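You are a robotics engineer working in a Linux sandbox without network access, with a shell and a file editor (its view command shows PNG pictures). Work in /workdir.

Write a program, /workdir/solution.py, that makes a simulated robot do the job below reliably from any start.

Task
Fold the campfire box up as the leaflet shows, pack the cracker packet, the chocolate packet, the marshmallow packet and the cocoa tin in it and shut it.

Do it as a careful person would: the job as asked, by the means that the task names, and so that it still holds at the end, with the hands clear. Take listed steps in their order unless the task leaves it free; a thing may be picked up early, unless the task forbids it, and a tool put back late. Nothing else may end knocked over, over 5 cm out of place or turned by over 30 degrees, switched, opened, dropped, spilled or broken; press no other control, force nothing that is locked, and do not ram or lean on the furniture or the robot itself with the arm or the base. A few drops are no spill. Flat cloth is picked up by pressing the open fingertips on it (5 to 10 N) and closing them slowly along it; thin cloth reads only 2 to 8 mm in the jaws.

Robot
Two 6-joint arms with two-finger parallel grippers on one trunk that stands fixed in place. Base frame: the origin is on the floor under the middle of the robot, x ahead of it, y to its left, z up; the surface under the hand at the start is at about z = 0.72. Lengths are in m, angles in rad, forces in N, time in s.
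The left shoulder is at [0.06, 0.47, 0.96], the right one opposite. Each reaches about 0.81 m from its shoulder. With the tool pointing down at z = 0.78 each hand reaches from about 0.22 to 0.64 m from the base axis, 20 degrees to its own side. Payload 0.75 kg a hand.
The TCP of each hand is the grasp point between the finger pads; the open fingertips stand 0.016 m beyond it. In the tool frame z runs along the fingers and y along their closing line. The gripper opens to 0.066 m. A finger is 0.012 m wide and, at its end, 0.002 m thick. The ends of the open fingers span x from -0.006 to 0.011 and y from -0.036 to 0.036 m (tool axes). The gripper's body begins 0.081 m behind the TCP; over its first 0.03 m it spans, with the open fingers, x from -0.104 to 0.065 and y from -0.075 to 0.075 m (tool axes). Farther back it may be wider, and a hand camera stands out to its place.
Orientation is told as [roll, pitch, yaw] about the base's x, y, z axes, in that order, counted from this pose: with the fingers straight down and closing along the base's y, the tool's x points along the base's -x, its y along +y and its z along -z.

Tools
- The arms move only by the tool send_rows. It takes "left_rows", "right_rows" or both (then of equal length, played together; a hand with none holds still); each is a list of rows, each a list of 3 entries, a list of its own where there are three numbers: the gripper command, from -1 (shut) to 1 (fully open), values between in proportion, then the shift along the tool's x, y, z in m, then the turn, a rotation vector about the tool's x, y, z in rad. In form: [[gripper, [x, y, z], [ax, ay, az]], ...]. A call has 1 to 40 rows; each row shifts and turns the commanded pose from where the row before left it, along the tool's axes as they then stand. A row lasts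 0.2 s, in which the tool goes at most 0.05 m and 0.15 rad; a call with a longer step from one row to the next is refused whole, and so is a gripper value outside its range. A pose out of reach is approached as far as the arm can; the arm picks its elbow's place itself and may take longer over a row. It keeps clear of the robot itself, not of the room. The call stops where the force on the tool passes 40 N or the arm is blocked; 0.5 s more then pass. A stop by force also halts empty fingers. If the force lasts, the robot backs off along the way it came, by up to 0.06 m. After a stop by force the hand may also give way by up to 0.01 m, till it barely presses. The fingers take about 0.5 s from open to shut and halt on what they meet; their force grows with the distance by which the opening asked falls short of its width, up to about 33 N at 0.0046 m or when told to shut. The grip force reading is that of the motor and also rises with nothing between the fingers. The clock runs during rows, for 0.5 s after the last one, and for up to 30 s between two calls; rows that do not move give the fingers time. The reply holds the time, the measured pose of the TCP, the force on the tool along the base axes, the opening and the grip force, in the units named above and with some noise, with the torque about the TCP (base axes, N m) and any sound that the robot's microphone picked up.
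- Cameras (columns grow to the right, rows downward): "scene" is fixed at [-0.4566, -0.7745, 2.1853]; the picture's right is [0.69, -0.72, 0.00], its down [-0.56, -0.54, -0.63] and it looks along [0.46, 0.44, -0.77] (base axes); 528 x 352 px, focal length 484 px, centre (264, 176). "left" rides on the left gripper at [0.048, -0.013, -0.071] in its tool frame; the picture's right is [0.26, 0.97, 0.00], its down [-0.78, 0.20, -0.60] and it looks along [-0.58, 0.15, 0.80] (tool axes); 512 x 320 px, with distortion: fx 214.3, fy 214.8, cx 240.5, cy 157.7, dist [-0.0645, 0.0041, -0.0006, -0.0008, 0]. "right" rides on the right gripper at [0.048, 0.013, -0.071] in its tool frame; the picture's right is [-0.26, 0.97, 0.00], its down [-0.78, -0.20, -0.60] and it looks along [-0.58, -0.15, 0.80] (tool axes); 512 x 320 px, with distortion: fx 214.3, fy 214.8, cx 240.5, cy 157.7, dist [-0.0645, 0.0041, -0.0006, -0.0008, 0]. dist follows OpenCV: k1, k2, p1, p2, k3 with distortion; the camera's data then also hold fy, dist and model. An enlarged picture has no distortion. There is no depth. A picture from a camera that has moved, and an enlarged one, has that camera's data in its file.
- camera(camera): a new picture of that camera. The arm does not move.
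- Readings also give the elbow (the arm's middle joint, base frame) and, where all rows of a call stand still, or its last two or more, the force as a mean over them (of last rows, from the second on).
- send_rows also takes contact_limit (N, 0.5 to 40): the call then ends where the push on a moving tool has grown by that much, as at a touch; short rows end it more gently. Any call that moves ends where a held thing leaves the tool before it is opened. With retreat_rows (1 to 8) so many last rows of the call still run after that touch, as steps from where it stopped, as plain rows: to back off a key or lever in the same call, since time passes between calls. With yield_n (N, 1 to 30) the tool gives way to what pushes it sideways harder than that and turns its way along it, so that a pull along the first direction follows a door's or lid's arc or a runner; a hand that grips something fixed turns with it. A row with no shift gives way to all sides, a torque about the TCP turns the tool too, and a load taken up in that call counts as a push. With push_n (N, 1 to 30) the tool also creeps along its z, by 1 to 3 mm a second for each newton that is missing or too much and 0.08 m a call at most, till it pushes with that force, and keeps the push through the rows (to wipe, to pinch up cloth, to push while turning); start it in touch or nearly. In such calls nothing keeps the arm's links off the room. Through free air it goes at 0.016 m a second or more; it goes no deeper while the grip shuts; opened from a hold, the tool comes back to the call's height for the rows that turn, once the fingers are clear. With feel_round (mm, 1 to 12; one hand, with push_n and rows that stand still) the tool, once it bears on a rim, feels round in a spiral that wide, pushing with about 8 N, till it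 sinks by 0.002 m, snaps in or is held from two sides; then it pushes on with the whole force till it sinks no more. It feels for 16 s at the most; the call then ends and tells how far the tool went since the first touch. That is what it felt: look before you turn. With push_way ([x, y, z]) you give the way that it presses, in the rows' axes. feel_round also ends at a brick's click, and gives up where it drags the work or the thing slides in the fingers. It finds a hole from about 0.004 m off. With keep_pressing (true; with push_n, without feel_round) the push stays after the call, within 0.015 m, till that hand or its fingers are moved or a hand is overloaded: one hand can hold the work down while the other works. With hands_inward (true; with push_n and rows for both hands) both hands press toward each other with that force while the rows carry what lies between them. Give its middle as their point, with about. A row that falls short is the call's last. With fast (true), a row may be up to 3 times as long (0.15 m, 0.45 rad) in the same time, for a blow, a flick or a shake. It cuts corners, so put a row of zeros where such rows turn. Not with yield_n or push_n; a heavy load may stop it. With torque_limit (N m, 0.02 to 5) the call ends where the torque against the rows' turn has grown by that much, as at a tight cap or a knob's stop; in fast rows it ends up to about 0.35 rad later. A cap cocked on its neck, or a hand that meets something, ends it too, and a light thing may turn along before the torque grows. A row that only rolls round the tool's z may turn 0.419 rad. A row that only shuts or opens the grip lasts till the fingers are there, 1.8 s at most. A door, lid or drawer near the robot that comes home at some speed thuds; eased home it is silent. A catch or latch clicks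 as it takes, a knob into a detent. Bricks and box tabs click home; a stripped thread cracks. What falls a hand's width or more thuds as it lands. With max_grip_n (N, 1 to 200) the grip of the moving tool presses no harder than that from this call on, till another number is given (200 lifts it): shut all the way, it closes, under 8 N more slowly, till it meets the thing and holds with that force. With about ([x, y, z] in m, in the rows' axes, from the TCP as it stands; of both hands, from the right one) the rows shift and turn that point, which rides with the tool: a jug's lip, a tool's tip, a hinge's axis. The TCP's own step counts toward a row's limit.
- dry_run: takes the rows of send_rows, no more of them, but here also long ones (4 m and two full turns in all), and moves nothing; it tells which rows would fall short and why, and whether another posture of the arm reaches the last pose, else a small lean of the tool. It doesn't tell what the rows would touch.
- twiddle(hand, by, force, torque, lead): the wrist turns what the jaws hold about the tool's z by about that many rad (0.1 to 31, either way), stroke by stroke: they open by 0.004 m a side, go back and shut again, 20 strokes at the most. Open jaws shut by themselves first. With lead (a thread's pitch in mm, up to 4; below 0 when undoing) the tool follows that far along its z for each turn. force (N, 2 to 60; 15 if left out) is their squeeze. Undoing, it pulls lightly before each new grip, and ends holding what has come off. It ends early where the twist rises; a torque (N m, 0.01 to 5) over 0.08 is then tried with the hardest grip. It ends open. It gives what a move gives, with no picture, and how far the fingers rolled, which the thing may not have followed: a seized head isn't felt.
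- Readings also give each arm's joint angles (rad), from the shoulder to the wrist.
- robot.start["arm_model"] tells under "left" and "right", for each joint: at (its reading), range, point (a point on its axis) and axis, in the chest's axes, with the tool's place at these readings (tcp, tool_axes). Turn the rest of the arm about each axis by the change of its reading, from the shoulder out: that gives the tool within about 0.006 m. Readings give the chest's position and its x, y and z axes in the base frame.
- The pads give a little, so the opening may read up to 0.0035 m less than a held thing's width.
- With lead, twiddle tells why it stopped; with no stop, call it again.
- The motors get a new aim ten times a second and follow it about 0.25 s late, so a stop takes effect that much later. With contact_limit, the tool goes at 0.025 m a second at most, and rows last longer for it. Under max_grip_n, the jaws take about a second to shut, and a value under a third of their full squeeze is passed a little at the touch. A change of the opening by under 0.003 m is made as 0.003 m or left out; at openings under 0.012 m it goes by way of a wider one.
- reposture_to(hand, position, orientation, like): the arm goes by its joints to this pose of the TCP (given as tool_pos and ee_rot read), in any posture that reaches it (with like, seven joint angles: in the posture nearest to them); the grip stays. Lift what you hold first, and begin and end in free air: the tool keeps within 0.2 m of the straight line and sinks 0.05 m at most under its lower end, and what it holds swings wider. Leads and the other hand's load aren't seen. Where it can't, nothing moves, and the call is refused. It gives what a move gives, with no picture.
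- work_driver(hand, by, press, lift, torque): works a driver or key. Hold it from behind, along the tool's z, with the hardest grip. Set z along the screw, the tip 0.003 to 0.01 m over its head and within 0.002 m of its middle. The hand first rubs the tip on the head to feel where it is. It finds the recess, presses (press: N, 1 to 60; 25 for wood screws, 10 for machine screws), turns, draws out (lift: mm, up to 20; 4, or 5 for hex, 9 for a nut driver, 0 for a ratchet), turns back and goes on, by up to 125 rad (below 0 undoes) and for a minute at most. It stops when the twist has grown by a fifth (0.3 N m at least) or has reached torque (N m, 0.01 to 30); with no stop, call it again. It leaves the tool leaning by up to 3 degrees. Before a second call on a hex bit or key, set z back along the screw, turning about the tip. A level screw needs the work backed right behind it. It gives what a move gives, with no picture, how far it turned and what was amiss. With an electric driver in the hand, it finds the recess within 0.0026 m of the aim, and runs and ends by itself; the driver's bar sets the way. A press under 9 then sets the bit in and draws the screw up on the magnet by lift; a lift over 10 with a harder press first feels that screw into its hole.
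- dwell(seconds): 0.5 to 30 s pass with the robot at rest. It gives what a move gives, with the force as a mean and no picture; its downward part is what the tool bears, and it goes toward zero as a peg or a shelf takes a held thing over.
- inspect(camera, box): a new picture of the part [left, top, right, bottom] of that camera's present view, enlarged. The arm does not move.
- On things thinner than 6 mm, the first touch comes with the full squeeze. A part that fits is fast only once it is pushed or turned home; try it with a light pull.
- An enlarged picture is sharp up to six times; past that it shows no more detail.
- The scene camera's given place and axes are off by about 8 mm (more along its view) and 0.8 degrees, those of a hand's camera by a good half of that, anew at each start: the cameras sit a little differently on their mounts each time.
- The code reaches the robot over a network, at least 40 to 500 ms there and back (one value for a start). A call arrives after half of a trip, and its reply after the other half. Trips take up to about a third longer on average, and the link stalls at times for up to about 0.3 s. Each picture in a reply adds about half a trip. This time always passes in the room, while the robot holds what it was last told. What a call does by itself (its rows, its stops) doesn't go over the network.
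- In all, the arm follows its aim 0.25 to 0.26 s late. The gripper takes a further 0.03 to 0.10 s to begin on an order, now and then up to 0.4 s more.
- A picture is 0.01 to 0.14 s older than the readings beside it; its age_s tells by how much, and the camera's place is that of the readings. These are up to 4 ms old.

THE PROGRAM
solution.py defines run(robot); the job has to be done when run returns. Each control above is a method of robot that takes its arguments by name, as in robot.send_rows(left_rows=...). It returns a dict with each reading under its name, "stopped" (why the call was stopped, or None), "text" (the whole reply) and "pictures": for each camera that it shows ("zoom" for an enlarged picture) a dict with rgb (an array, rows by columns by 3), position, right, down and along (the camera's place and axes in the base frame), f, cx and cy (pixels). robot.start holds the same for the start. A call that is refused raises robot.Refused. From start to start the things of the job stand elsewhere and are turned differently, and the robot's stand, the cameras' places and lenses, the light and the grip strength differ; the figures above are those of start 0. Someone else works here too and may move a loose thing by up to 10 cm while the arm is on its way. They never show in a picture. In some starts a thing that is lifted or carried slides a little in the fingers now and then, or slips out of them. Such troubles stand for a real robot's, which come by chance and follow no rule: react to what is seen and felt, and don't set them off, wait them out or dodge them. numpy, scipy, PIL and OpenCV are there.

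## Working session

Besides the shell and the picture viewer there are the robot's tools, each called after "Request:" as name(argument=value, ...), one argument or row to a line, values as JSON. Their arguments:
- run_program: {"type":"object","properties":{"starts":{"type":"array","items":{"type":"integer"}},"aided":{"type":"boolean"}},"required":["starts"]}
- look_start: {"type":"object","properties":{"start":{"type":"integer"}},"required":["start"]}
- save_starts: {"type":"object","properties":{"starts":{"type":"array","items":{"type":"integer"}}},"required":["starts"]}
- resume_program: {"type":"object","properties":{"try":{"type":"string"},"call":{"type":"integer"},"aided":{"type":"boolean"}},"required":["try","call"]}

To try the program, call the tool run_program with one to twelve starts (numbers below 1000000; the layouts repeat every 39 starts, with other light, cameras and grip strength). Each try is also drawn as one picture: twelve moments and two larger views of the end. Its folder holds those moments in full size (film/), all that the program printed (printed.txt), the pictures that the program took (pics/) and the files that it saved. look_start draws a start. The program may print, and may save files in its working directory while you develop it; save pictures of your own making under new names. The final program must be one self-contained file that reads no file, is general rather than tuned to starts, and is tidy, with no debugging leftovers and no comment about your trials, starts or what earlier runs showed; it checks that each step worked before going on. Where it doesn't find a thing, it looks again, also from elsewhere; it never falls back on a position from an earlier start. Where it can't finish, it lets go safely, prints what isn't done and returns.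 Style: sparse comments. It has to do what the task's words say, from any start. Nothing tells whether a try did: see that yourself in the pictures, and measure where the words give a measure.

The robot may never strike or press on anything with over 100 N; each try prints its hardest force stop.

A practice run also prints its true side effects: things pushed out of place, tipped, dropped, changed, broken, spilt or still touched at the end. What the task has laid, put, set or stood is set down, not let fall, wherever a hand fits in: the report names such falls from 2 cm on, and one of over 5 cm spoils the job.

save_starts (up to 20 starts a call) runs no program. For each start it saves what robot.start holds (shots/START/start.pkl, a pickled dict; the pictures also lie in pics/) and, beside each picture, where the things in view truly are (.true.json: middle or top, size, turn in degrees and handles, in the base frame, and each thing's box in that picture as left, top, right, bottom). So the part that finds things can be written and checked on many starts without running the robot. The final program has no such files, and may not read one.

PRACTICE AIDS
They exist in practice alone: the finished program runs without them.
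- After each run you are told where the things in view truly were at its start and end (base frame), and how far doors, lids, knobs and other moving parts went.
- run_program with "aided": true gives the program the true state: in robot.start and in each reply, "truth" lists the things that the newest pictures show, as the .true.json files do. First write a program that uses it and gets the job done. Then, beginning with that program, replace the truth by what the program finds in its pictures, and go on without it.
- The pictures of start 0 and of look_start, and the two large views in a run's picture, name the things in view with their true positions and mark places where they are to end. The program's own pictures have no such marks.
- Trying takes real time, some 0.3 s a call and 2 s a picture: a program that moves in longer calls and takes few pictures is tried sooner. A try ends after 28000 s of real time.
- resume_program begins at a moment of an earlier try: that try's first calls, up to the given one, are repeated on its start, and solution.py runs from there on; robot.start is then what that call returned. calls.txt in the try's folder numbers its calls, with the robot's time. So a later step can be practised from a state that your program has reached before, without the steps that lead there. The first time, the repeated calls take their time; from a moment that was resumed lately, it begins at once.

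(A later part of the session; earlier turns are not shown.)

```bash
cd /workdir; cat src/a_geo.py src/b_shapes.py src/c_view.py
```

```text
from contextlib import suppress
from functools import lru_cache
from itertools import product

import cv2
import numpy as np
from scipy.optimize import least_squares
from scipy.spatial import cKDTree
from scipy.spatial.transform import Rotation

HANDS = ('left', 'right')
TABLE = 0.72
UP = np.array([0, 0, 1.0])
DOWN_AXES = np.diag([-1.0, 1, -1])
TIP, TIP_X = 0.016, 0.0039
rad = np.radians


class Failed(Exception):
    pass


def rv(v):
    return cv2.Rodrigues(np.asarray(v, float))[0]


def rotvec(R):
    return Rotation.from_matrix(R).as_rotvec()


def ry(a):
    c, s = np.cos(a), np.sin(a)
    return np.array([[c, 0, s], [0, 1, 0], [-s, 0, c]])


def rz(a):
    c, s = np.cos(a), np.sin(a)
    return np.array([[c, -s, 0], [s, c, 0], [0, 0, 1]])


def cs(degrees):
    return np.cos(rad(degrees)), np.sin(rad(degrees))


def unit(v):
    v = np.asarray(v, float)
    return v / (np.linalg.norm(v, axis=-1, keepdims=True) + 1e-12)


def wrap(a):
    return (a + np.pi) % (2 * np.pi) - np.pi


def frame(z, x):
    z = unit(z)
    x = unit(np.asarray(x, float) - z * (z @ x))
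    return np.stack([x, np.cross(z, x), z], 1)


UPPER, CRANK, FORE, HAND = 0.3, 0.0596, 0.3, 0.1997 + TIP
LOW = np.array([-3.05, -1.81, 0.035, -3.05, -1.83, -3.05])
HIGH = np.array([3.05, 1.22, 3.1, 3.05, 2.19, 3.05])
STIFFNESS = np.array([65, 210, 300, 45, 60, 30.0])
FLEX = np.array([0, 0.002, 0.003, 0.035, 0.03, 0])


class Kin:
    """Poses are those of the point between the fingertips."""

    def __init__(self, shoulder):
        self.S = np.array(shoulder, float)

    def chain(self, q):
        A0 = rz(q[0])
        A1 = A0 @ ry(q[1])
        A2 = A1 @ ry(q[2])
        A3 = A2 @ rz(q[3])
        R = A3 @ ry(q[4]) @ rz(q[5])
        elbow = self.S + A1 @ [CRANK, 0, UPPER]
        wrist = elbow + A2[:, 2] * FORE
        return (wrist + R[:, 2] * HAND, R, np.array([self.S, self.S, elbow, wrist, wrist, wrist]),
                np.array([UP, A0[:, 1], A0[:, 1], A2[:, 2], A3[:, 1], R[:, 2]]))

    def fk(self, q):
        return self.chain(q)[:2]

    def levers(self, q):
        """The tip's motion per joint, and each joint's lever to the hand's weight."""
        p, R, points, axes = self.chain(q)
        return np.cross(axes, p - points), -np.cross(axes, p - 0.136 * R[:, 2] - points)[:, 2]

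    def true(self, q, error):
        """The middle of the fingertips' ends, given the arm's six joint offsets and the shift of its shoulder."""
        p, R = self.fk(q + error[:6] + FLEX * self.levers(q)[1])
        return p + error[6:9] + TIP_X * R[:, 0], R

    def solve(self, p, R, error, near=None):
        q = self.ik(p - error[6:9] - TIP_X * R[:, 0], R, near)
        return q - error[:6] - FLEX * self.levers(q)[1]

    def ik(self, p, R, near=None):
        w = p - R[:, 2] * HAND - self.S
        u, k = np.hypot(UPPER, CRANK), np.arctan2(CRANK, UPPER)
        e = np.arccos(np.clip((w @ w - u * u - FORE ** 2) / (2 * u * FORE), -1, 1))
        q0, q2 = np.arctan2(w[1], w[0]), e + k
        q1 = np.arctan2(np.hypot(w[0], w[1]), w[2]) - np.arctan2(FORE * np.sin(e), u + FORE * np.cos(e)) - k
        M = (rz(q0) @ ry(q1 + q2)).T @ R
        q = np.array([q0, q1, q2, np.arctan2(M[1, 2], M[0, 2]), np.arccos(np.clip(M[2, 2], -1, 1)),
                      np.arctan2(M[2, 1], -M[2, 0])])
        if near is None:
            return q
        flipped = np.r_[q[:3], q[3] + np.pi, -q[4], q[5] + np.pi]
        return min((near + wrap(c - near) for c in (q, flipped)), key=lambda c: np.abs(c - near).sum())
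CARD = 0.003


class Solid:
    """A convex prism, given by its outline in mm, with points along its edges."""

    def __init__(self, outline, height, step=0.006):
        v = np.array(outline, float) / 1000
        if np.sum(v[:, 0] * np.roll(v[:, 1], -1) - v[:, 1] * np.roll(v[:, 0], -1)) < 0:
            v = v[::-1]
        e = np.roll(v, -1, 0) - v
        self.outline, self.height = v, height
        out = np.c_[unit(e)[:, ::-1] * [1, -1], np.zeros(len(v))]
        self.normals = np.vstack([out, UP, -UP])
        self.offsets = np.r_[(out[:, :2] * v).sum(1), height, 0]
        rows = []
        for i in range(len(v)):
            a, b = np.r_[v[i], 0], np.r_[v[i] + e[i], 0]
            edges = [(a + UP * height, b + UP * height, out[i], UP), (a, b, out[i], -UP)]
            if height > 2 * CARD:
                edges.append((a, a + UP * height, out[i], out[i - 1]))
            for p, q, m, n in edges:
                count = max(1, round(np.linalg.norm(q - p) / step))
                rows += [(p + (q - p) * (k + 0.5) / count, unit(q - p), m, n) for k in range(count)]
        self.points, self.tangents, self.face1, self.face2 = np.array(rows).transpose(1, 0, 2)

    def rim(self, eye):
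        sight = eye - self.points
        return (sight * self.face1).sum(1) * (sight * self.face2).sum(1) < 0

    def hit(self, eye, rays, within):
        rate = rays @ self.normals.T
        t = (self.offsets - self.normals @ eye) / np.where(rate == 0, 1e-12, rate)
        return np.where(rate < 0, t, 0).max(1).clip(0) < np.where(rate >= 0, t, within).min(1)


def both(half):
    return half + [(-x, y) for x, y in half[::-1]]


def make_panels():
    """name: (solid, parent, point on the crease, way from the crease to the free edge), flat, lid toward +y."""
    table = {
        'base': (both([(91.5, -86.7), (91.5, 86.6)]), None, (0, 0), (0, 0)),
        'front': (both([(93.5, -136.6), (93.5, -86.7)]), 'base', (0, -86.7), (0, -1)),
        'top': (both([(89.5, -143.4), (89.5, -136.6)]), 'front', (0, -136.6), (0, -1)),
        'inner': (both([(86.5, -191), (89.5, -143.4)]), 'top', (0, -143.4), (0, -1)),
        'back': (both([(91.7, 86.6), (91.7, 136.6)]), 'base', (0, 86.6), (0, 1)),
        'lid': (both([(87, 136.6), (87, 299.5)]), 'back', (0, 136.6), (0, 1)),
        'flap': (both([(82.5, 299.5), (70.5, 341.5)]), 'lid', (0, 299.5), (0, 1)),
    }
    wing = [(87, 143.5), (93, 146), (103, 151.5), (112, 161), (120, 174), (129, 189), (129, 277), (87, 293)]
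    for s in (-1, 1):
        for name, outline, parent, crease, way in (
                ('side', [(91.5, -83.3), (141.7, -83.3), (141.7, 83.3), (91.5, 83.3)], 'base', (91.5, 0), (s, 0)),
                ('front ear', [(95, -83.3), (140.3, -83.3), (140.3, -122.5), (130, -142.5), (95, -142.5)],
                 ('side', s), (0, -83.3), (0, -1)),
                ('back ear', [(95, 83.3), (140.3, 83.3), (140.3, 121.5), (130, 141), (95, 141)],
                 ('side', s), (0, 83.3), (0, 1)),
                ('wing', wing, 'lid', (87, 0), (s, 0)),
                ('tab', [(34, -191), (67, -191), (67, -194), (34, -194)], 'inner', (0, 0), (0, 0))):
            table[name, s] = ([(s * x, y) for x, y in outline], parent, (s * crease[0], crease[1]), way)
    return {name: (Solid(outline, CARD), parent, np.r_[np.array(crease) / 1000, CARD / 2], np.r_[way, 0.0])
            for name, (outline, parent, crease, way) in table.items()}


PANELS = make_panels()
CREASES = [name for name, panel in PANELS.items() if panel[3].any()]


def pose_panels(place, angles):
    poses = {None: (np.r_[place[:2], TABLE], rz(place[2]))}
    angle = dict(zip(CREASES, angles))
    for name, (_, parent, crease, way) in PANELS.items():
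        p, R = poses[parent]
        if angle.get(name):
            Q = R @ rv(np.array([way[1], -way[0], 0]) * angle[name])
            p, R = p + (R - Q) @ crease, Q
        poses[name] = p, R
    return [(PANELS[name][0], *poses[name]) for name in PANELS]


class Item:
    def __init__(self, length, width, height, round_=False):
        self.length, self.width, self.height, self.round = length / 1000, width / 1000, height / 1000, round_
        outline = ([np.multiply(cs(a), width / 2) for a in range(0, 360, 18)] if round_
                   else both([(length / 2, -width / 2), (length / 2, width / 2)]))
        self.solid = Solid(outline, self.height, 0.004)


ITEMS = {'cracker packet': Item(105, 54, 28), 'chocolate packet': Item(90, 40, 18),
         'marshmallow packet': Item(58, 52, 28), 'cocoa tin': Item(45, 45, 28, True)}
def sample(image, uv):
    flat = uv.reshape(-1, uv.shape[-2], 2).astype('f4')
    out = cv2.remap(image, flat[..., 0], flat[..., 1], cv2.INTER_LINEAR)
    return out.reshape(uv.shape[:-1] + image.shape[2:])


def corners(box):
    return np.stack(np.meshgrid(*np.transpose(box)), -1).reshape(-1, 3)


class View:
    """A picture without distortion; hand and q tell where a hand's camera was."""

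    def __init__(self, picture, hand=None, q=None):
        self.hand, self.q = hand, q
        self.eye = np.array(picture['position'], float)
        self.axes = frame(picture['along'], picture['right'])
        self.f, self.centre = picture['f'], np.array([picture['cx'], picture['cy']], float)
        rgb = np.asarray(picture['rgb'], 'f4')
        if picture.get('dist') is not None:
            matrix = lambda fy: np.array([[self.f, 0, self.centre[0]], [0, fy, self.centre[1]], [0, 0, 1]])
            given = matrix(picture.get('fy', self.f))
            self.centre = self.centre + (30, 20)
            maps = cv2.initUndistortRectifyMap(given, np.array(picture['dist'], float), None, matrix(self.f),
                                               (rgb.shape[1] + 60, rgb.shape[0] + 40), cv2.CV_32FC1)
            rgb = cv2.remap(rgb, *maps, cv2.INTER_CUBIC)
        self.rgb = cv2.GaussianBlur(rgb, (0, 0), 0.7).clip(0, 255)

    def mask(self, bodies, camera):
        """Blacks out convex bodies, each given by its corners."""
        mask = np.zeros(self.rgb.shape[:2], 'u1')
        for body in bodies:
            cv2.fillConvexPoly(mask, cv2.convexHull(np.int32(self.project(body, camera).clip(-2000, 2000))), 1)
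        self.rgb[mask > 0] = 0

    def pixels(self, local):
        return local[..., :2] / np.maximum(local[..., 2:], 1e-3) * self.f + self.centre

    def project(self, points, camera):
        return self.pixels((points - camera[0]) @ camera[1])

    def rays(self, uv, camera):
        return np.concatenate([(uv - self.centre) / self.f, np.ones(uv.shape[:-1] + (1,))], -1) @ camera[1].T

    def inside(self, uv, border=3):
        return ((uv > border) & (uv < np.array(self.rgb.shape[1::-1]) - border)).all(-1)


def covered(solids, eye, rays, within=np.inf):
    return np.any([np.zeros(len(rays))] + [solid.hit((eye - p) @ R, rays @ R, within) for solid, p, R in solids], 0)


def silhouette(view, camera, solids, screens):
    """Which edge points of the solids stand against the background, and their outward normals in the picture."""
    rim = np.concatenate([solid.rim((camera[0] - p) @ R) for solid, p, R in solids])
    points = edge_points(solids)
    tangents = np.vstack([solid.tangents @ R.T for solid, _, R in solids])
    outward = np.vstack([(solid.face1 + solid.face2) @ R.T for solid, _, R in solids])
    uv = view.project(points, camera)
    along = view.project(points + tangents * 1e-3, camera) - uv
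    index = np.flatnonzero(rim & view.inside(uv) & (np.linalg.norm(along, axis=1) > 0.05)
                           & ((points - camera[0]) @ camera[1][:, 2] > 0.03))
    uv, normal = uv[index], unit(along[index])[:, ::-1] * [1, -1]
    normal *= np.sign(((view.project(points[index] + outward[index] * 1e-4, camera) - uv) * normal).sum(1))[:, None]
    free = ~np.any([covered(solids, camera[0], view.rays(uv + normal * d, camera)) for d in (1, 5)], 0)
    free &= ~covered(screens, camera[0], points[index] + UP * 0.002 - camera[0], 0.98)
    return index[free], normal[free]


def edge_points(solids):
    return np.vstack([solid.points @ R.T + p for solid, p, R in solids])


def finger_outline(opening):
    """Points on the fingertips' silhouettes in tool axes, the edges' directions and points within the fingers."""
    rows = []
    for s in (-1, 1):
        half = opening * 500 - 0.4
        for a, b, count in (((8.9, 0, 0), (-1.1, 0, 0), 5), ((-1.1, 0, 0), (-10.9, 3.4, -20), 8),
                            ((8.9, 2.1, 0), (13.3, 10, -20), 8)):
            a, b, within = (np.add(v, (0, half, 0)) * (1, s, 1) / 1000 for v in (a, b, (1, 2, -8)))
            rows += [(a + (b - a) * t, unit(b - a), within) for t in np.linspace(0.2, 0.8 if count == 5 else 1, count)]
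    return np.array(rows).transpose(1, 0, 2)


def find_mount(view, tip, axes, opening):
    """The camera's true place in tool axes, from where the open fingertips show, and the misfit in pixels."""
    points, tangents, within = finger_outline(opening)
    given, turn = (view.eye - tip) @ axes, axes.T @ view.axes
    bright = view.rgb.max(2)
    pixels = lambda p, m: view.project(p, (given + m[:3], turn @ rv([0, 0, m[3]])))
    m, prior = np.zeros(4), np.array([0.005, 0.005, 0.005, 0.006])
    for reach in (4, 3, 2, 2):
        uv = pixels(points, m)
        normal = unit(pixels(points + tangents * 1e-3, m) - uv)[:, ::-1] * [1, -1]
        normal *= np.sign(((uv - pixels(within, m)) * normal).sum(1))[:, None]
        if reach == 4:
            shifts = np.mgrid[-30:31, -30:31].reshape(2, -1).T[:, None]
            level = np.log(bright + 25)
            for part in np.split(np.arange(len(uv)), 2):
                at, n = uv[part] + shifts, 3 * normal[part]
                uv[part] += shifts[(sample(level, at + n) - sample(level, at - n)).clip(-1, 0.5).mean(1).argmax()]
        steps = np.arange(-reach, reach + 0.1, 0.25)
        profile = sample(bright, uv[:, None] + steps[:, None] * normal[:, None])
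        rise = profile[:, 4:] - profile[:, :-4]
        seen, clear = uv + normal * steps[rise.argmax(1) + 2][:, None], rise.max(1) > 6
        misfit = lambda m: ((pixels(points, m) - seen) * normal).sum(1)[clear]
        m = least_squares(lambda m: np.r_[misfit(m) / 0.4, m / prior], m, loss='soft_l1', x_scale=prior).x
    return given + m[:3], turn @ rv([0, 0, m[3]]), np.sqrt((np.sum(misfit(m) ** 2) + (~clear).sum()) / len(clear))
```

```bash
cd /workdir; cat src/d_fit.py src/e_world.py src/f_arm.py
```

```text
def hues(rgb):
    r, g, b = np.moveaxis(rgb + 2, -1, 0)
    return np.log(r / g), np.log(b / g), g


def looks_like(thing, rgb):
    red, blue, level = hues(rgb)
    return (level > 14) & {
        'table': lambda: (blue - red > 0.2) & (blue > -0.05),
        'box': lambda: (level > 32) & (np.abs(red - 0.24) < 0.16) & (np.abs(blue + 0.38) < 0.24),
        'leaflet': lambda: (level > 110) & (np.abs(red) < 0.14) & (np.abs(blue + 0.05) < 0.19) & (blue - red < 0.14),
        'marshmallow packet': lambda: (level > 90) & (np.abs(red) < 0.12) & (np.abs(blue) < 0.16) & (blue - red < 0.18),
        'cracker packet': lambda: (blue < -0.68) & (np.abs(red - 0.27) < 0.2),
        'chocolate packet': lambda: (red > 0.55) & (blue > -0.4),
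        'cocoa tin': lambda: (red < -0.1) & (blue < -0.12)}[thing]()


def ahead(profiles, steps):
    return np.roll(profiles, -steps, 1)


def card_edges(rgb):
    """Along each profile: how clearly card gives way to the blue table or the red floor, and whether it is one of these."""
    r, g, b = np.moveaxis(rgb + 2, -1, 0)
    hue, tan = np.stack(hues(rgb)[:2], -1), looks_like('box', rgb) & (r > 45)
    own = np.median(hue[tan], 0) if tan.sum() > 50 else np.array([0.24, -0.38])
    card = (r > 24) & (np.abs(hue - own) < np.add((0.1, 0.16), 1.5 / r[..., None])).all(-1)
    table, floor = b > 1.08 * r + 2, (hue - own > (0.19, -0.03)).all(-1) & (r > 45)
    blue, red = b - r * np.exp(own[1] - own[0]), r - g * np.exp(own[0])
    rise = sum((ahead(more, 2) - ahead(more, -2)) / (ahead(level, 5) + 30) * ahead(ground, 5)
               for more, level, ground in ((blue, b, table), (red, g, floor)))
    return rise * ahead(card, -6), (card | table | floor) & (np.maximum(r, b) > 50)


def item_edges(rgb):
    """Along each profile: how clearly something else gives way to table or card, and whether it can be told."""
    ground, shown = looks_like('table', rgb) | looks_like('box', rgb), rgb.max(-1) > 1
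    rise = np.linalg.norm(ahead(rgb, 2) - ahead(rgb, -2), axis=-1) / (rgb.max(-1) + 30)
    (red, blue, level), clear = hues(rgb), ahead(shown, 6) & ahead(shown, -7)
    return rise * ahead(ground | (blue > red + 0.04) & (level < 150), 5) * ~ahead(ground, -6) * clear, clear


def fit(view, scene, mean, cov, edges, screens, noise=0.0005):
    """Moves the state, within its covariance, till the silhouette of scene(state) lies on the picture's edges.

    Returns the state, its covariance, the number of points matched and their share of those in sight."""
    value, axes = np.linalg.eigh(cov)
    root = (axes * np.sqrt(value.clip(0)))[:, value > 1e-10]
    rng = np.random.default_rng(0)
    w, spread = np.zeros(root.shape[1]), np.eye(root.shape[1])
    for stage in range(4):
        camera, solids = scene(mean + root @ w)
        index, normal = silhouette(view, camera, solids, screens)
        if len(index) < 8:
            return mean, cov, 0, 0.0
        points = edge_points(solids)[index]
        uv = view.project(points, camera)
        J = []
        for column in root.T:
            c, s = scene(mean + root @ w + column * 1e-3)
            J.append(((view.project(edge_points(s)[index], c) - uv) * normal).sum(1) * 1e3)
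        J = np.array(J).T
        sigma = np.hypot(0.5, noise * view.f / ((points - camera[0]) @ camera[1][:, 2]))
        reach = np.clip(3 * np.sqrt(((J @ spread) * J).sum(1)) + 3 * sigma + 2, 4, 60)
        steps = np.arange(-int(reach.max()) - 4, int(reach.max()) + 4.1, 0.5)
        rise, known = edges(sample(view.rgb, uv[:, None] + steps[:, None] * normal[:, None]))
        before, after = ahead(rise, -1), ahead(rise, 1)
        strength = rise * (rise > before) * (rise >= after) * (np.abs(steps) < reach[:, None])
        at = steps + 0.25 * ((after - before) / (2 * rise - before - after + 1e-9)).clip(-1, 1)
        best = np.argsort(-strength, 1)[:, :3]
        peaks = np.where(np.take_along_axis(strength, best, 1) > 0.08, np.take_along_axis(at, best, 1), 1e3)
        peaks += (J @ w)[:, None]
        weight = min(1, 25 / len(index))
        if stage < 2:
            for _ in range(7):
                draws = w + rng.standard_normal((500, len(w))) @ np.linalg.cholesky(spread + 1e-9 * np.eye(len(w))).T
                width = np.sqrt(((J @ spread) * J).sum(1) / 2 + 4 * sigma ** 2)
                off = np.abs((draws @ J.T)[..., None] - peaks).min(2) / width
                cost = 6 * weight * (off ** 2 / (1 + off ** 2)).sum(1) + 0.15 * (draws ** 2).sum(1)
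                elite = draws[np.argsort(cost)[:50]]
                w, spread = elite.mean(0), 0.25 * spread + 0.75 * np.cov(elite.T)
        for scale in (6, 4, 3, 2, 2):
            target = peaks[np.arange(len(peaks)), np.abs(peaks - (J @ w)[:, None]).argmin(1)]
            off = (target - J @ w) / sigma
            trust = weight / sigma ** 2 / (1 + (off / scale) ** 2) ** 2
            posterior = np.linalg.inv(np.eye(len(w)) + J.T * trust @ J)
            w = posterior @ J.T @ (trust * target)
        spread = 0.15 * np.eye(len(w)) + posterior if stage == 0 else posterior
    matched = int((np.abs(off) < 2.5).sum())
    sight = (known[:, np.abs(steps) <= 4].mean(1) > 0.6) | (np.abs(off) < 2.5)
    view.trace = uv, normal, index, off, sigma, sight
    return mean + root @ w, root @ posterior @ root.T, matched, matched / max(1, sight.sum())
class World:
    """A Kalman filter over the errors of arms and cameras, the places of things and the creases' angles."""

    def __init__(self):
        arm = [0.025, 0.007, 0.008, 0.045, 0.045, 0.04, 0.005, 0.003, 0.003, 0.006, 0.006, 0.003]
        sigmas = {'left': arm, 'right': arm, 'scene': [0.01] * 3 + [0.012] * 3, 'jitter': [0] * 6, 'box': [0] * 3}
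        sigmas.update({name: [0] for name in CREASES})
        sigmas.update({name: [0] * 3 for name in ITEMS})
        ends = np.cumsum([len(s) for s in sigmas.values()])
        self.at = {name: np.arange(end - len(s), end) for (name, s), end in zip(sigmas.items(), ends)}
        self.x, self.P = np.zeros(ends[-1]), np.diag(np.concatenate(list(sigmas.values())) ** 2)
        self.kin, self.mount, self.level = {}, {}, {}
        self.table, self.leaflet, self.leaflet_score = np.array([[0.4, 0]] * 2), np.zeros((0, 3)), 0.004

    def __getitem__(self, name):
        return self.x[self.at[name]]

    def guess(self, name, value, sigma):
        i = self.at[name]
        self.x[i], self.P[i], self.P[:, i] = value, 0, 0
        self.blur(name, sigma)

    def blur(self, name, sigma):
        self.P[self.at[name], self.at[name]] += np.square(sigma)

    def sigma(self, name):
        return np.sqrt(self.P[self.at[name], self.at[name]])

    def angle(self, crease):
        return float(np.degrees(self[crease][0]))

    def expect(self, crease, degrees, sigma=5):
        self.guess(crease, rad(degrees), rad(sigma))

    def point(self, x, y, z=0):
        return np.r_[self['box'][:2], TABLE] + self.way(x, y, z) / 1000

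    def way(self, x, y, z=0):
        return rz(self['box'][2]) @ [x, y, z]

    def camera(self, view, x=None):
        x = self.x if x is None else x
        error, jitter = x[self.at[view.hand or 'scene']], x[self.at['jitter']]
        if view.hand is None:
            return view.eye + error[:3], rv(error[3:]) @ view.axes
        p, R = self.kin[view.hand].true(view.q, error)
        Q = R @ rv(error[9:] + jitter[3:])
        offset, turn = self.mount[view.hand]
        return p - TIP_X * R[:, 0] + jitter[:3] + Q @ offset, Q @ turn

    def solids(self, thing, x=None):
        x = self.x if x is None else x
        place = x[self.at[thing]]
        if thing == 'box':
            return pose_panels(place, [x[self.at[name][0]] for name in CREASES])
        return [(ITEMS[thing].solid, np.r_[place[:2], TABLE + self.level.get(thing, 0)], rz(place[2]))]

    def match(self, view, thing):
        """The state that this view suggests, its covariance, the points matched and their share."""
        self.guess('jitter', 0, [0.0004] * 3 + [0.002] * 3 if view.hand else 0)
        names = [view.hand or 'scene', 'jitter', thing] + (CREASES if thing == 'box' else [])
        i = np.concatenate([self.at[name] for name in names])
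        i = i[self.P[i, i] > 1e-12]

        def scene(part):
            x = self.x.copy()
            x[i] = part
            return self.camera(view, x), self.solids(thing, x)

        before = self.P[np.ix_(i, i)]
        screens = [solid for other in ('box', *self.level) if thing not in ('box', other) for solid in self.solids(other)]
        mean, cov, count, share = fit(view, scene, self.x[i], before, card_edges if thing == 'box' else item_edges, screens)
        gain = np.linalg.solve(before + 1e-14 * np.eye(len(i)), self.P[i]).T
        return self.x + gain @ (mean - self.x[i]), self.P - gain @ (before - cov) @ gain.T, count, share

    def choose(self, view, thing, suppositions, least=0.75):
        """Keeps the supposition that the view bears out best, if it bears out any."""
        kept, tries = (self.x, self.P), []
        for suppose in suppositions:
            self.x, self.P = kept[0].copy(), kept[1].copy()
            suppose()
            tries.append(self.match(view, thing))
        x, P, count, share = max(tries, key=lambda t: t[2] * t[3] ** 2)
        good = count >= 20 and share > least
        self.x, self.P = (x, (P + P.T) / 2) if good else kept
        return good

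    def see(self, view, thing='box'):
        return self.choose(view, thing, [lambda: None])

    def measure(self, view, crease, angles):
        return self.choose(view, 'box', [lambda a=a: self.expect(crease, a, 6) for a in angles])

    def plan_view(self, view, height=0.0):
        """The picture laid onto a level plane over the table, cell by cell of GRID."""
        camera = self.camera(view)
        cells = np.dstack([GRID, np.full(GRID.shape[:2], TABLE + height)])
        return sample(view.rgb, view.project(cells, camera))

    def find(self, view, thing):
        """Searches the whole table; a thing that lies on the card is taken to be that much higher."""
        blue = looks_like('table', self.plan_view(view)).astype('u1')
        seen = GRID[cv2.morphologyEx(blue, cv2.MORPH_OPEN, np.ones((7, 7), 'u1')) > 0]
        self.table = np.array([np.vstack([seen, self.table]).min(0), np.vstack([seen, self.table]).max(0)])
        return self.find_box(view) if thing == 'box' else self.find_leaflet(view) if thing == 'leaflet' else self.find_item(view, thing)

    def find_box(self, view):
        sight, angles = np.array([0.4, 0, TABLE]) - self.camera(view)[0], [self[name][0] for name in CREASES]

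        def outlines(yaw):
            panels = [solid.outline @ R[:, :2].T + p for solid, p, R in pose_panels(np.array([0, 0, yaw]), angles)]
            return [panel[:, :2] - (panel[:, 2:] - TABLE) * sight[:2] / sight[2] for panel in panels]

        plan = self.plan_view(view)
        found = scan(looks_like('box', plan) * 1.0 - looks_like('table', plan), outlines, range(0, 360, 3), 100)
        best = found[0][1]
        turned = next(place for _, place in found if np.cos(place[2] - best[2]) < 0)
        return self.choose(view, 'box', [lambda p=p, k=k: self.guess('box', p, np.multiply([0.03, 0.03, 0.08], k))
                                         for p, k in ((best, 0.4), (best, 1), (turned, 0.4))])

    def find_item(self, view, name):
        item, plan = ITEMS[name], self.plan_view(view, ITEMS[name].height)
        within = ((GRID > self.table[0] - 0.02) & (GRID < self.table[1] + 0.02)).all(-1)
        own = cv2.morphologyEx(looks_like(name, plan).astype('u1'), cv2.MORPH_CLOSE, np.ones((3, 3), 'u1')) * within
        ground = (looks_like('table', plan) | looks_like('box', plan)) * (1 - own) * (cv2.blur(own * 1.0, (7, 7)) > 0.1)
        score, place = scan(own - 0.3 * ground, lambda yaw: [item.solid.outline @ rz(yaw)[:2, :2].T],
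                            range(0, 1 if item.round else 180, 10), 22)[0]
        if score < 0.45 * item.length * item.width:
            return False
        self.level[name] = CARD * covered(self.solids('box'), np.r_[place[:2], 1], -UP[None])[0]
        turns, spread = (0, np.pi / 2)[:1 + (0 < item.length - item.width < 0.01)], [0.008, 0.008, 0.2 * (not item.round)]
        return self.choose(view, name, [lambda t=t: self.guess(name, place + (0, 0, t), spread) for t in turns], 0.6)

    def find_leaflet(self, view):
        """The leaflet leans back from the line where it meets the table."""
        plan, foot = self.plan_view(view), np.array(both([(0.213, 0), (0.213, 0.024)]))[:, ::-1]
        score, place = scan(looks_like('leaflet', plan) * 1.0 - looks_like('table', plan), lambda yaw: [foot @ rz(yaw)[:2, :2].T],
                            range(-26, 27, 2), 64, 0.5, (np.abs(GRID - (0.66, 0)) < (0.15, 0.28)).all(-1))[0]
        if score > self.leaflet_score:
            y, z = np.mgrid[-0.22:0.221:0.02, 0.01:0.275:0.02].reshape(2, -1)
            points = np.vstack([np.c_[0.15 * z, y, z], np.c_[0.7 * z, y, 0 * z]])
            self.leaflet, self.leaflet_score = points @ rz(place[2]).T + np.r_[place[:2], TABLE], score
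        return score > 0.008


def scan(evidence, outlines, yaws, size, surround=1.5, where=True):
    """For each yaw, the score and the place where the outlines cover most evidence and have least round them."""
    evidence, found = np.pad(evidence.astype('f4'), size), []
    for yaw in rad(yaws):
        shape = np.zeros((2 * size + 1,) * 2, 'u1')
        for outline in outlines(yaw):
            cv2.fillConvexPoly(shape, np.int32((outline / CELL + size + 0.5)[:, ::-1]), 1)
        ring = cv2.dilate(shape, np.ones((9, 9), 'u1')) - shape
        score = cv2.matchTemplate(evidence, (shape - surround * ring).astype('f4'), cv2.TM_CCORR) * where
        found.append((score.max() * CELL ** 2, np.r_[GRID[np.unravel_index(score.argmax(), score.shape)], yaw]))
    return sorted(found, key=lambda f: -f[0])


CELL = 0.004
GRID = np.mgrid[0.1:0.92:CELL, -0.72:0.72:CELL].transpose(1, 2, 0)
@lru_cache(None)
def hand_shape(opening_mm):
    """The hand as boxes [low, high] in tool axes from the fingertips, and as points."""
    boxes = [[-20, -76, -118, 20, 76, -88], [38, -14, -112, 66, 14, -82], [-116, -26, -158, -38, 26, -108],
             [-42, -40, -216, 42, 40, -118]]
    half = opening_mm / 2
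    for near, far, x0, x1, thick in ((0, 8, -4, 10, 5), (8, 20, -11, 13, 10), (20, 45, -20, 20, 20), (45, 88, -28, 28, 26)):
        boxes += [[x0, half, -far, x1, half + thick, -near], [x0, -half - thick, -far, x1, -half, -near]]
    boxes = np.array(boxes, float).reshape(-1, 2, 3) / 1000 - (TIP_X, 0, 0)
    grids = [np.meshgrid(*[np.linspace(a, b, int((b - a) / 0.025) + 2) for a, b in zip(*box)]) for box in boxes]
    return boxes, np.vstack([np.stack(grid, -1).reshape(-1, 3) for grid in grids])


def hand_points(p, R, grip):
    return hand_shape(round(33 * (grip + 1) / 4) * 4)[1] @ R.T + p


def clearance(pose, points):
    p, R, grip = pose[:3]
    boxes, local = hand_shape(round(33 * (grip + 1) / 4) * 4)[0], ((points - p) @ R)[:, None]
    return np.linalg.norm(np.maximum(boxes[:, 0] - local, local - boxes[:, 1]).clip(0), axis=2).min(initial=1)


def gap(one, other):
    return min(clearance(one, hand_points(*other[:3])), clearance(other, hand_points(*one[:3])))


def jaws(mm):
    return float(np.clip(mm / 33 - 1, -1, 1))


FREE = np.zeros(3)


class Arm:
    """Turns paths of (tip, axes, grip, push) into rows, leading the soft joints by their sag, friction and load."""

    def __init__(self, name, start, world):
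        self.name, self.world = name, world
        self.side = 1 if name == 'left' else -1
        self.sign = np.array([-1, 1, 1, -1, 1, -1.0]) if name == 'left' else np.ones(6)
        self.kin = world.kin[name] = Kin(np.add(start['chest position'], [0.06, 0.47 * self.side, 0]))
        self.way, self.grip = np.zeros(6), 1.0
        self.read(start)
        self.sync(self.q + self.lead(self.q, FREE))

    def read(self, reply):
        value = lambda key: np.array(reply[f'{self.name}_{key}'], float)
        R = Rotation.from_euler('xyz', value('ee_rot')).as_matrix() @ DOWN_AXES
        self.q = self.kin.ik(value('tool_pos') + TIP * R[:, 2], R, value('joint angles')[[0, 1, 3, 4, 5, 6]] * self.sign)
        self.force, self.torque = value('ft_force'), value('torque')
        self.opening, self.squeeze = 1000 * float(value('opening')), float(value('finger_force'))

    def lead(self, q, push):
        motion, weight = self.kin.levers(q)
        friction = np.abs(weight - motion @ push / 20) * [0, 27, 23, 0, 0, 0] + [2.5, 1, 2, 3, 3, 3]
        return (weight * [0, -38, -37, -30, -65, 0] + self.way * friction) / 1000 + motion @ push / STIFFNESS

    def sync(self, command):
        self.command, self.aim, self.push = command, self.q.copy(), FREE
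        self.bias = command - self.q - self.lead(self.q, FREE)

    def pose(self, q=None):
        return self.kin.true(self.q if q is None else q, self.world[self.name])

    def solve(self, p, R, near=None):
        return self.kin.solve(p, R, self.world[self.name], near)

    def room(self, poses):
        """The least room, in rad, to the joint limits, the straight wrist and the robot's own platform."""
        least, q = 1, None
        for p, R, grip, *_ in poses:
            q, points = self.solve(p, R, q), hand_points(p, R, grip)
            platform = np.maximum(points[:, 0] - 0.183, points[:, 2] - 0.85).min()
            least = min(least, (q - LOW).min(), (HIGH - q).min(), HIGH[1] - 0.04 - q[1], q[4] - 0.25, 10 * platform)
            if least <= 0:
                break
        return least

    def path(self, waypoints, step, turn):
        last, out = (*self.pose(self.aim), self.grip, self.push), []
        for point in waypoints:
            new = [old if value is None else value for old, value in zip(last, (*point, None, None, None))]
            shift, spin, more = new[0] - last[0], rotvec(last[1].T @ new[1]), new[3] - last[3]
            count = int(max(np.linalg.norm(v) / most for v, most in ((shift, step), (spin, turn), (more, 4)))) + 1
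            out += [(last[0] + shift * t, last[1] @ rv(spin * t), new[2], last[3] + more * t)
                    for t in np.arange(1, count + 1) / count]
            last = new
        return out

    def rows(self, path):
        rows = []
        for p, R, grip, push in path:
            q = self.solve(p, R, self.aim)
            loading = self.kin.levers(q)[0] @ (push - self.push) / STIFFNESS
            self.way = np.clip(self.way + (q - self.aim + 0.3 * loading) / 0.002, -1, 1)
            self.aim, self.push, self.grip, self.bias = q, push, grip, 0.7 * self.bias
            goal = q + self.lead(q, push) + self.bias
            shift, spin = self.step(goal)
            over = max(np.linalg.norm(shift) / 0.047, np.linalg.norm(spin) / 0.14)
            if over > 1:
                goal = self.command + (goal - self.command) / over
                shift, spin = self.step(goal)
            self.command = goal
            rows.append([float(grip), shift.tolist(), spin.tolist()])
        return rows

    def step(self, goal):
        (p0, R0), (p1, R1) = self.kin.fk(self.command), self.kin.fk(goal)
        return R0.T @ (p1 - p0 - TIP * (R1[:, 2] - R0[:, 2])), rotvec(R0.T @ R1)
```

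```bash
cd /workdir; cat src/g_rig.py src/h_lever.py src/i_scout.py
```

```text
class Stopped(Failed):
    pass


class Slipped(Stopped):
    pass


class Rig:
    def __init__(self, robot):
        self.robot, self.world, self.reply = robot, World(), robot.start
        self.arms = {hand: Arm(hand, robot.start, self.world) for hand in HANDS}
        self.scene = View(robot.start['pictures']['scene'])
        self.unsure, self.out, self.clicks = set(self.arms.values()), set(), 0

    def take(self, reply):
        self.reply = reply
        self.clicks += reply['text'].partition('heard:')[2].split('\n')[0].count('click')
        for arm in self.arms.values():
            arm.read(reply)

    def other(self, arm):
        return self.arms[HANDS[arm.name == 'left']]

    def vet(self, paths):
        for k in range(len(next(iter(paths.values()))) - 1, -1, -2):
            poses = [paths[hand][k][:3] if hand in paths else (*arm.pose(), arm.grip) for hand, arm in self.arms.items()]
            if gap(*poses) < 0.003:
                raise Failed('the hands would meet')
        for hand, path in paths.items():
            q = self.arms[hand].aim
            for p, R, _, _ in path:
                q = self.arms[hand].solve(p, R, q)
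                if (q < LOW).any() or (q > HIGH).any():
                    raise Failed(f'out of the {hand} arm\'s reach: {q.round(2)}')

    def go(self, moves, step=0.03, turn=0.09, **options):
        """Plays {arm: waypoints}; a waypoint is (tip, axes, grip, push), where None or nothing keeps the last."""
        paths = {arm.name: arm.path(points, step, turn) for arm, points in moves.items()}
        count = max(map(len, paths.values()))
        paths = {hand: path + path[-1:] * (count - len(path)) for hand, path in paths.items()}
        self.vet(paths)
        for first in range(0, count, 40):
            self.send(moves, {f'{hand}_rows': self.arms[hand].rows(path[first:first + 40]) for hand, path in paths.items()}, options)

    def send(self, arms, rows, options):
        try:
            self.take(self.robot.send_rows(**rows, **options))
            trouble = self.reply['stopped'] or ('out of reach' in self.reply['text'] and 'out of reach')
        except self.robot.Refused as refusal:
            trouble = str(refusal)
        if trouble:
            for arm in arms:
                arm.sync(arm.q.copy())
            self.unsure |= set(arms)
            raise (Slipped if 'held thing' in trouble else Stopped)(trouble)

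    def grip(self, arm, opening, most=200):
        arm.grip = jaws(opening)
        self.send([arm], {f'{arm.name}_rows': [[arm.grip, [0, 0, 0], [0, 0, 0]]]}, {'max_grip_n': most})

    def trace(self, moves, **options):
        """Goes through the poses one by one, leading each arm by as much as its load holds it back."""
        lead = dict.fromkeys(moves, FREE)
        for poses in zip(*moves.values()):
            with suppress(Slipped):
                self.go({arm: [(pose[0] + lead[arm], *pose[1:])] for arm, pose in zip(moves, poses)}, 0.008, **options)
            for arm, pose in zip(moves, poses):
                lead[arm] = np.clip(lead[arm] + 0.7 * (pose[0] - arm.pose()[0]), -0.012, 0.012)

    def reset(self, arm):
        """Makes the commanded pose known again; the hand has to be in free air."""
        p, R = arm.kin.fk(arm.q)
        q = arm.q
        self.take(self.robot.reposture_to(hand=arm.name, position=(p - TIP * R[:, 2]).tolist(),
                                          orientation=Rotation.from_matrix(R @ DOWN_AXES).as_euler('xyz').tolist(),
                                          like=np.insert(q * arm.sign, 2, 0).tolist()))
        arm.way = np.clip(arm.way + (arm.q - q) / 0.002, -1, 1)
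        arm.sync(q)
        self.unsure.discard(arm)

    def above(self, arm, p, R, grip, clear):
        p = p + UP * max(0, TABLE + clear - hand_points(p, R, grip)[:, 2].min())
        inward = unit((arm.kin.S - p) * [1, 1, 0])
        options = [p + inward * d for d in (0, 0.02, 0.04, 0.07, 0.1)]
        return max(options, key=lambda o: min(arm.room([(o, R, grip)]), 0.05))

    def travel(self, arm, p, R, grip=None, clear=0.11):
        """Up till the hand clears this height, over by the joints, and down."""
        grip = arm.grip if grip is None else grip
        self.out.add(arm)
        here, axes = arm.pose(arm.aim)
        points = [(self.above(arm, here, axes, arm.grip, clear), axes, None, FREE)]
        if arm in self.unsure:
            self.go({arm: points})
            self.reset(arm)
        for aside in (0, 0.08, 0.16, None):
            if aside is None:
                raise Failed('no way past the other hand')
            route, via = list(points), self.above(arm, p + (0, aside * arm.side, 0), R, grip, clear)
            a, b = arm.solve(*points[0][:2], arm.aim), arm.solve(via, R)
            for q in np.linspace(a, b, int(np.abs(b - a).max() / 0.07) + 2)[1:]:
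                tip, axes = arm.pose(q)
                route.append((tip + UP * max(0, TABLE + clear - hand_points(tip, axes, grip)[:, 2].min()), axes, grip))
            route += [(self.above(arm, p, R, grip, clear), R), (p, R)]
            other = self.other(arm)
            if min(gap(pose, (*other.pose(), other.grip)) for pose in arm.path(route, 0.04, 0.12)[2:]) > 0.008:
                break
        self.go({arm: route}, 0.04, 0.12)
        if np.linalg.norm(arm.pose()[0] - p) > 0.009:
            self.reset(arm)
            self.go({arm: [(p + UP * 0.01, R), (p, R)]}, 0.01)

    def parking(self, arm):
        """A pose off the work where the arm hides the least of the table from the scene camera."""
        spots = np.mgrid[0.27:0.58:0.05, -0.4:0.41:0.05, TABLE:TABLE + 0.1].reshape(3, -1).T
        rays, options = unit(spots - self.scene.eye), []
        for x, y, z in ((0.32, 0.47, 0.93), (0.3, 0.58, 0.93), (0.45, 0.55, 0.93), (0.52, 0.53, 0.93), (0.07, 0.2, 0.95)):
            p = np.array([x, y * arm.side, z])
            out = unit((p - arm.kin.S) * [1, 1, 0])
            R = frame(out * 0.3 - UP, -out)
            joints = np.vstack([arm.kin.chain(arm.solve(p, R))[2][1:4], p]) - self.scene.eye
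            links = np.vstack([np.linspace(a, b, 8) for a, b in zip(joints, joints[1:])])
            hidden = np.linalg.norm(np.cross(links[:, None], rays), axis=2).min(0) < 0.06
            options.append((hidden @ (0.5 - np.abs(spots[:, 1])) + 0.5 * (x < 0.2) + x, p, R))
        return min(options, key=lambda o: o[0])[1:]

    def park(self, arm, clear=0.11):
        self.travel(arm, *self.parking(arm), None, clear)
        self.out.discard(arm)

    def alone(self, arm):
        if self.other(arm) in self.out:
            self.park(self.other(arm))

    def withdraw(self, arm, wider=0, by=0.05):
        p, R = arm.pose()
        self.go({arm: [(p, R, jaws(arm.opening + wider), FREE), (p + unit(UP - 2 * R[:, 2]) * by,)]}, 0.015)

    def look(self, arm):
        view, mount = View(self.robot.camera(camera=arm.name)['pictures'][arm.name], arm.name, arm.q), self.world.mount
        if arm.name not in mount:
            offset, turn, misfit = find_mount(view, *arm.kin.fk(arm.q), arm.opening / 1000)
            if misfit > 0.8:
                return None
            mount[arm.name] = offset, turn
        fingers = hand_shape(round(arm.opening))[0][4:] + (TIP_X, 0, 0)
        view.mask([np.maximum(corners(box), (-1, -1, -0.07)) for box in fingers], mount[arm.name])
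        return view

    def overview(self, centre, radius):
        camera = self.world.camera(self.scene)
        uv, r = self.scene.project(centre, camera), radius * self.scene.f / np.linalg.norm(centre - camera[0])
        size = np.array(self.scene.rgb.shape[1::-1])
        box = np.r_[np.clip(uv - r, 0, size - 20), np.clip(uv + r, 20, size)].astype(int).tolist()
        view, cube = View(self.robot.inspect(camera='scene', box=box)['pictures']['zoom']), corners([[-0.04] * 3, [0.04] * 3])
        for arm in self.arms.values():
            (p, R), joints = arm.pose(), arm.kin.chain(arm.q)[2][1:4]
            view.mask([np.vstack([a + cube, b + cube]) for a, b in zip(joints, joints[1:])]
                      + [corners(box) @ R.T + p for box in hand_shape(round(arm.opening))[0]], self.world.camera(view))
        return view
def tilted(toward, degrees, x):
    """Tool axes with the fingers pointing down and by so much toward a level direction."""
    c, s = cs(degrees)
    return frame(toward * s - UP * c, x)


def roomiest(options, hindrance=lambda choice: 0, worst=np.inf):
    """Of (cost, arm, poses, choice) options, the choice that leaves its arm room at the least cost and hindrance."""
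    best = -worst, None
    for cost, arm, poses, choice in sorted(options, key=lambda option: option[0]):
        if 0.12 - cost <= best[0]:
            break
        room = min(arm.room(poses), 0.12)
        if room > 0 and room - cost > best[0]:
            best = max(best, (room - cost - hindrance(choice), choice), key=lambda m: m[0])
    if best[1] is None:
        raise Failed('no pose within reach')
    return best[1]


class Stance:
    """A hand's poses in a plane across a crease: u (mm) toward the flat panel's free edge, z up from the table.

    The heel is the finger on the crease's inner side, the toe the outer one; roll (degrees) lifts the toe."""

    def __init__(self, rig, arm, crease, along, lean, flip):
        self.rig, self.arm, self.lean, self.flip = rig, arm, lean, flip
        _, _, at, self.way = PANELS[crease]
        self.at = at * [1000, 1000, 0] + np.abs(self.way[[1, 0, 2]]) * along
        self.load = 0

    def frame(self):
        out = self.rig.world.way(*self.way)
        return self.rig.world.point(*self.at), out, np.cross(out, UP)

    def pose(self, u, z, roll, opening, finger=-1, grip=None, push=(0, 0)):
        origin, out, axis = self.frame()
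        turn = rv(axis * rad(roll))
        z += 1 + 5 * abs(cs(self.lean)[1]) * cs(roll)[0]
        tip = origin + (out * u + UP * z - finger * turn @ out * opening / 2) / 1000
        return (tip, turn @ tilted(axis, self.lean, axis * self.flip), jaws(opening if grip is None else grip),
                out * push[0] + UP * (push[1] - self.load))

    def finger(self, which=-1):
        """Where the heel (-1) or the toe (1) is now, as u, z and roll."""
        origin, out, _ = self.frame()
        p, R = self.arm.pose()
        across = R[:, 1] * np.sign(R[:, 1] @ out)
        tip = (p - origin) * 1000 + which * across * self.arm.opening / 2
        roll = np.degrees(np.arctan2(across[2], across @ out))
        return tip @ out, tip[2] - 1 - 5 * abs(R[2, 0]), roll

    def go(self, *points, press=None, step=0.006, **options):
        self.rig.go({self.arm: points}, step, 0.06, **options)
        if press:
            self.load = float(np.clip(self.load + 0.4 * (press - self.arm.force[2]), 0.6 * press, 1.35 * press))


class Lever(Stance):
    """Folds a panel with one hand: the heel pins the parent panel while the toe takes the free edge up and over."""

    def plan(self, width, rest, top):
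        self.width, self.rest, self.top, self.reached = width, rest, top, 0
        self.heel = max(width * cs(rest)[0] + 1.5 * cs(rest)[1] - 62.5, -width - 4)
        self.press = 23 if rest < 5 else 21 if rest > 60 else 18
        self.most = min(top, 34) if rest < 5 else min(top, 38, np.degrees(np.arcsin(min(1, 0.64 * width / -self.heel))))

    def outline(self):
        return [self.pose(self.heel, z, roll, opening) for z, roll, opening in
                ((55, 0, 66), (3, -3, 66), (3, self.most / 2, 58), (3, self.most, 20), (3, self.most, 66))]

    def seat(self):
        flat = self.rest < 5
        self.roll = -3.5 if flat else 0
        self.go(self.pose(self.heel, 9, self.roll, 66))
        self.aim = 2 * self.heel - self.finger()[0]
        self.go(self.pose(self.aim, 3, self.roll, 66))
        self.load = self.press
        for _ in range(5):
            self.go(self.pose(self.aim, 3, self.roll, 66), press=self.press)
            short = -2.5 - self.finger()[2]
            if abs(self.arm.force[2] - self.press) < 5 and (short < 0.15 or not flat):
                break
            self.roll += np.clip(short, 0, 0.8) * flat

    def move(self, roll, opening, inward=0):
        before, was = self.roll, self.arm.opening
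        self.roll = roll
        self.go(*[self.pose(self.aim, 3, before + (roll - before) * t, was + (opening - was) * t, grip=33 * (self.arm.grip + 1),
                            push=(-inward, 0)) for t in (0.5, 1)], press=self.press)

    def prise(self, squeeze):
        """The edge sticks on the toe's pad and is carried up by the roll, till it is steep enough to slide."""
        flat = self.rest < 5
        for _ in range(4):
            opening = self.arm.opening
            self.move(self.roll, opening - 4 * (self.arm.squeeze < 6))
            self.rig.grip(self.arm, opening - 7.5, squeeze)
            if self.arm.opening > opening - 4.5 and self.arm.squeeze > squeeze - 2:
                break
        for roll in np.unique(np.minimum((10, 19, 27, 38), self.most)):
            opening = self.arm.opening
            self.move(roll, opening - 1, 5 * flat)
            slant = np.degrees(np.arcsin(cs(self.rest)[1] - self.heel * cs(roll)[1] / self.width))
            self.reached = roll + slant
            if slant > 33:
                return True
            self.rig.grip(self.arm, max(12, self.arm.opening - 7), squeeze if roll < 19 else min(squeeze, 11))
            if flat and self.arm.opening < opening - 7.5:
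                break

    def push(self):
        """The edge slides along the pad, and the closing toe lays the panel over."""
        start = max(self.rest, self.reached)
        for angle in np.linspace(start, self.top, max(0, int((self.top - start) / 11 + 2)))[1:]:
            h, roll = -self.finger()[0], np.clip(angle - 58, min(self.roll, 20), self.most)
            c, s = cs(angle - roll)
            edge, tip = self.width * c + 1.5 * s + h * cs(roll)[0], (h * cs(angle)[1] + 1.5 * cs(angle)[0] + 1.5) / s
            opening = np.clip(edge if c > 0.05 else min(edge, tip), max(12, self.arm.opening - 11), 66)
            self.move(roll, opening)
            self.rig.grip(self.arm, opening, 14)
            self.reached = angle
            if opening < 12.5 or self.arm.opening > opening + 1 and angle > 120:
                break

    def flatten(self, torque):
        """The toe alone bears down on the panel."""
        for self.roll in (30, 22, 16, 14):
            u, z, _ = self.finger(1)
            self.go(self.pose(u - 2, z - 3, self.roll, self.arm.opening, 1, 33 * (self.arm.grip + 1), (-2, 0)),
                    press=np.clip(1000 * torque / -u, 19, 25))

    def work(self, torque, squeeze):
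        """Card springs back, so the panel is laid far over and held till its crease takes a set; gives the likely rest."""
        self.seat()
        if self.rest >= 33 or self.prise(squeeze if self.rest < 5 else 9):
            self.push()
            if self.finger(1)[0] < -0.3 * self.width:
                if torque:
                    self.flatten(torque)
                self.rig.take(self.rig.robot.dwell(seconds=20))
                self.reached = 163
        self.let_go()
        return max(self.rest, 0.6 * (self.reached - 12))

    def let_go(self):
        """A tip that is lifted at a slant can take the card with it, so the hand rolls back first."""
        heel, opening, self.load = self.finger()[0], self.arm.opening, 9
        self.go(*[self.pose(heel, 3, self.roll, d) for d in np.linspace(opening, 66, int((66 - opening) / 5) + 2)],
                *[self.pose(heel, 3, roll, 66) for roll in np.linspace(self.roll, min(self.roll, 14), 4)[1:]], step=0.01)
        heel, self.load, self.roll = self.finger()[0], 0, min(self.roll, 14)
        self.go(self.pose(heel, 3, self.roll, 66), self.pose(heel + 4, 25, self.roll, 66), step=0.01)
class Scout(Rig):
    def survey(self):
        world = self.world
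        self.out = set(self.arms.values())
        self.locate('box')
        self.lidward = 1 if world.way(0, 1)[1] > 0 else -1
        self.lid_arm, self.front_arm = [self.arms[hand] for hand in HANDS[::self.lidward]]
        for arm in self.arms.values():
            self.calibrate(arm)
            self.travel(*self.lookouts(np.array([0.4, 0.45 * arm.side]))[0], clear=0.15)
            view = self.look(arm)
            for name in ITEMS:
                world.find(view, name)
            self.park(arm)
        world.see(self.overview(world.point(0, 75), 0.33))
        self.locate('leaflet', *[name for name in ITEMS if not world[name].any()])

    def calibrate(self, arm):
        """Views of the blank from several attitudes tell the errors of the arm and its camera."""
        good = 0
        for yaw, lean, height in ((0, 15, 0.15), (70, 0, 0.11), (-60, 25, 0.11), (0, 0, 0.08), (35, 30, 0.09)):
            options = []
            for y in range(0, 200, 40):
                spot = self.world.point(0, 140 + y if arm is self.lid_arm else -y) + UP * height
                spot[0] = np.clip(spot[0], 0.33, 0.43)
                out = unit((spot - arm.kin.S) * [1, 1, 0])
                for more in (0, 12, -12):
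                    pose = spot, tilted(out, lean + more, rz(rad(yaw)) @ -out), 1
                    options.append((y / 4000 + abs(more) / 500, arm, [pose], pose))
            self.travel(arm, *roomiest(options), clear=0.07)
            view = self.look(arm)
            good += view is not None and self.world.see(view)
        if good < 3:
            raise Failed(f'the {arm.name} camera does not make out the blank')

    def lookouts(self, place):
        """Arms and poses for a view from above, those that show this place best first."""
        options = [(arm, np.array([x, y * arm.side, 1.0]), R, 1) for arm in self.arms.values()
                   for x, y, R in ((0.24, 0.4, DOWN_AXES), (0.38, 0.44, DOWN_AXES), (0.54, 0.38, DOWN_AXES),
                                   (0.25, 0.18, ry(0.15) @ DOWN_AXES), (0.44, 0.2, DOWN_AXES))]
        return sorted(options, key=lambda o: np.linalg.norm(o[1][:2] + (0.12, 0) - place[:2]))

    def locate(self, *things):
        """Looks with the scene camera, and for what that doesn't show with the hands' cameras."""
        world = self.world
        for arm in [arm for arm in self.arms.values() if arm in self.out]:
            self.park(arm)
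        view = self.overview(np.array([0.4, 0, TABLE]), 0.45 if things == ('box',) else 0.6)
        missing = [thing for thing in things if not world.find(view, thing)]
        if things == ('box',) and not missing:
            world.see(self.overview(world.point(0, 75), 0.33))
        last = missing[-1] in world.at and world[missing[-1]].any() if missing else False
        for arm, *pose in self.lookouts(world[missing[-1]] if last else np.array([0.5, 0.0])):
            if not missing:
                return
            self.alone(arm)
            self.travel(arm, *pose, clear=0.27)
            view = self.look(arm)
            missing = [thing for thing in missing if view is None or not world.find(view, thing)]
        if set(missing) - {'leaflet'}:
            raise Failed('cannot find the ' + ', '.join(missing))

    def sighted(self, arm, crease=None, angles=(None,), drift=0.003):
        """Looks for the box with the hand's camera, then the scene's; False if it is not where the hand was sent for."""
        world, expected = self.world, self.world['box']

        def suppose(angle, spread):
            world.blur('box', np.multiply([1, 1, 4], spread))
            if angle is not None:
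                world.expect(crease, angle, 6)

        for look in (lambda: self.look(arm), lambda: self.overview(world.point(0, 75), 0.36)):
            view = look()
            for spread, least in ((drift, 0.88), (0.02, 0.85), (0.04, 0.8)):
                if world.choose(view, 'box', [lambda a=a: suppose(a, spread) for a in angles], least):
                    return (np.abs(world['box'] - expected) < (0.015, 0.015, 0.08)).all()
        self.locate('box')
        return False

    def overlook(self, end):
        """A view along the box from above its front (-1) or its back (1)."""
        arm, way = (self.lid_arm, self.front_arm)[end < 0], self.world.way(0, -end)
        poses = [(lean, (self.world.point(0, end * (125 - 2 * lean), 170), tilted(way, lean, -way), -1)) for lean in (0, -10, 10, 20)]
        self.alone(arm)
        self.travel(arm, *roomiest([(abs(lean) / 500, arm, [pose], pose) for lean, pose in poses]), clear=0.12)
        return self.look(arm)

    def vacant(self, view, panel, **angles):
        """Whether the table shows where the panel would hide it if the creases stood at these angles."""
        world, camera = self.world, self.world.camera(view)
        folds = [rad(angles.get(kind_of(crease), world.angle(crease))) for crease in CREASES]
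        solid, p, R = dict(zip(PANELS, pose_panels(world['box'], folds)))[panel]
        points = np.vstack([solid.points * k + solid.points.mean(0) * (1 - k) for k in (0.9, 0.7, 0.4)]) @ R.T + p
        rgb = sample(view.rgb, view.project(points, camera))[~covered(world.solids('box'), camera[0], points - camera[0])]
        print('NOTE vacant', panel, looks_like('table', rgb).sum(), looks_like('box', rgb).sum())
        return looks_like('table', rgb).sum() >= looks_like('box', rgb).sum()

    def obstacles(self, *but, **angles):
        """Points on all that stands up from the table."""
        world = self.world
        folds = [rad(angles.get(crease, world.angle(crease))) for crease in CREASES]
        solids = [*zip(PANELS, pose_panels(world['box'], folds)), *[(name, *world.solids(name)) for name in ITEMS]]
        points = np.vstack([edge_points([solid for name, solid in solids if name not in but]), world.leaflet])
        return points[points[:, 2] > TABLE + 0.012]
```

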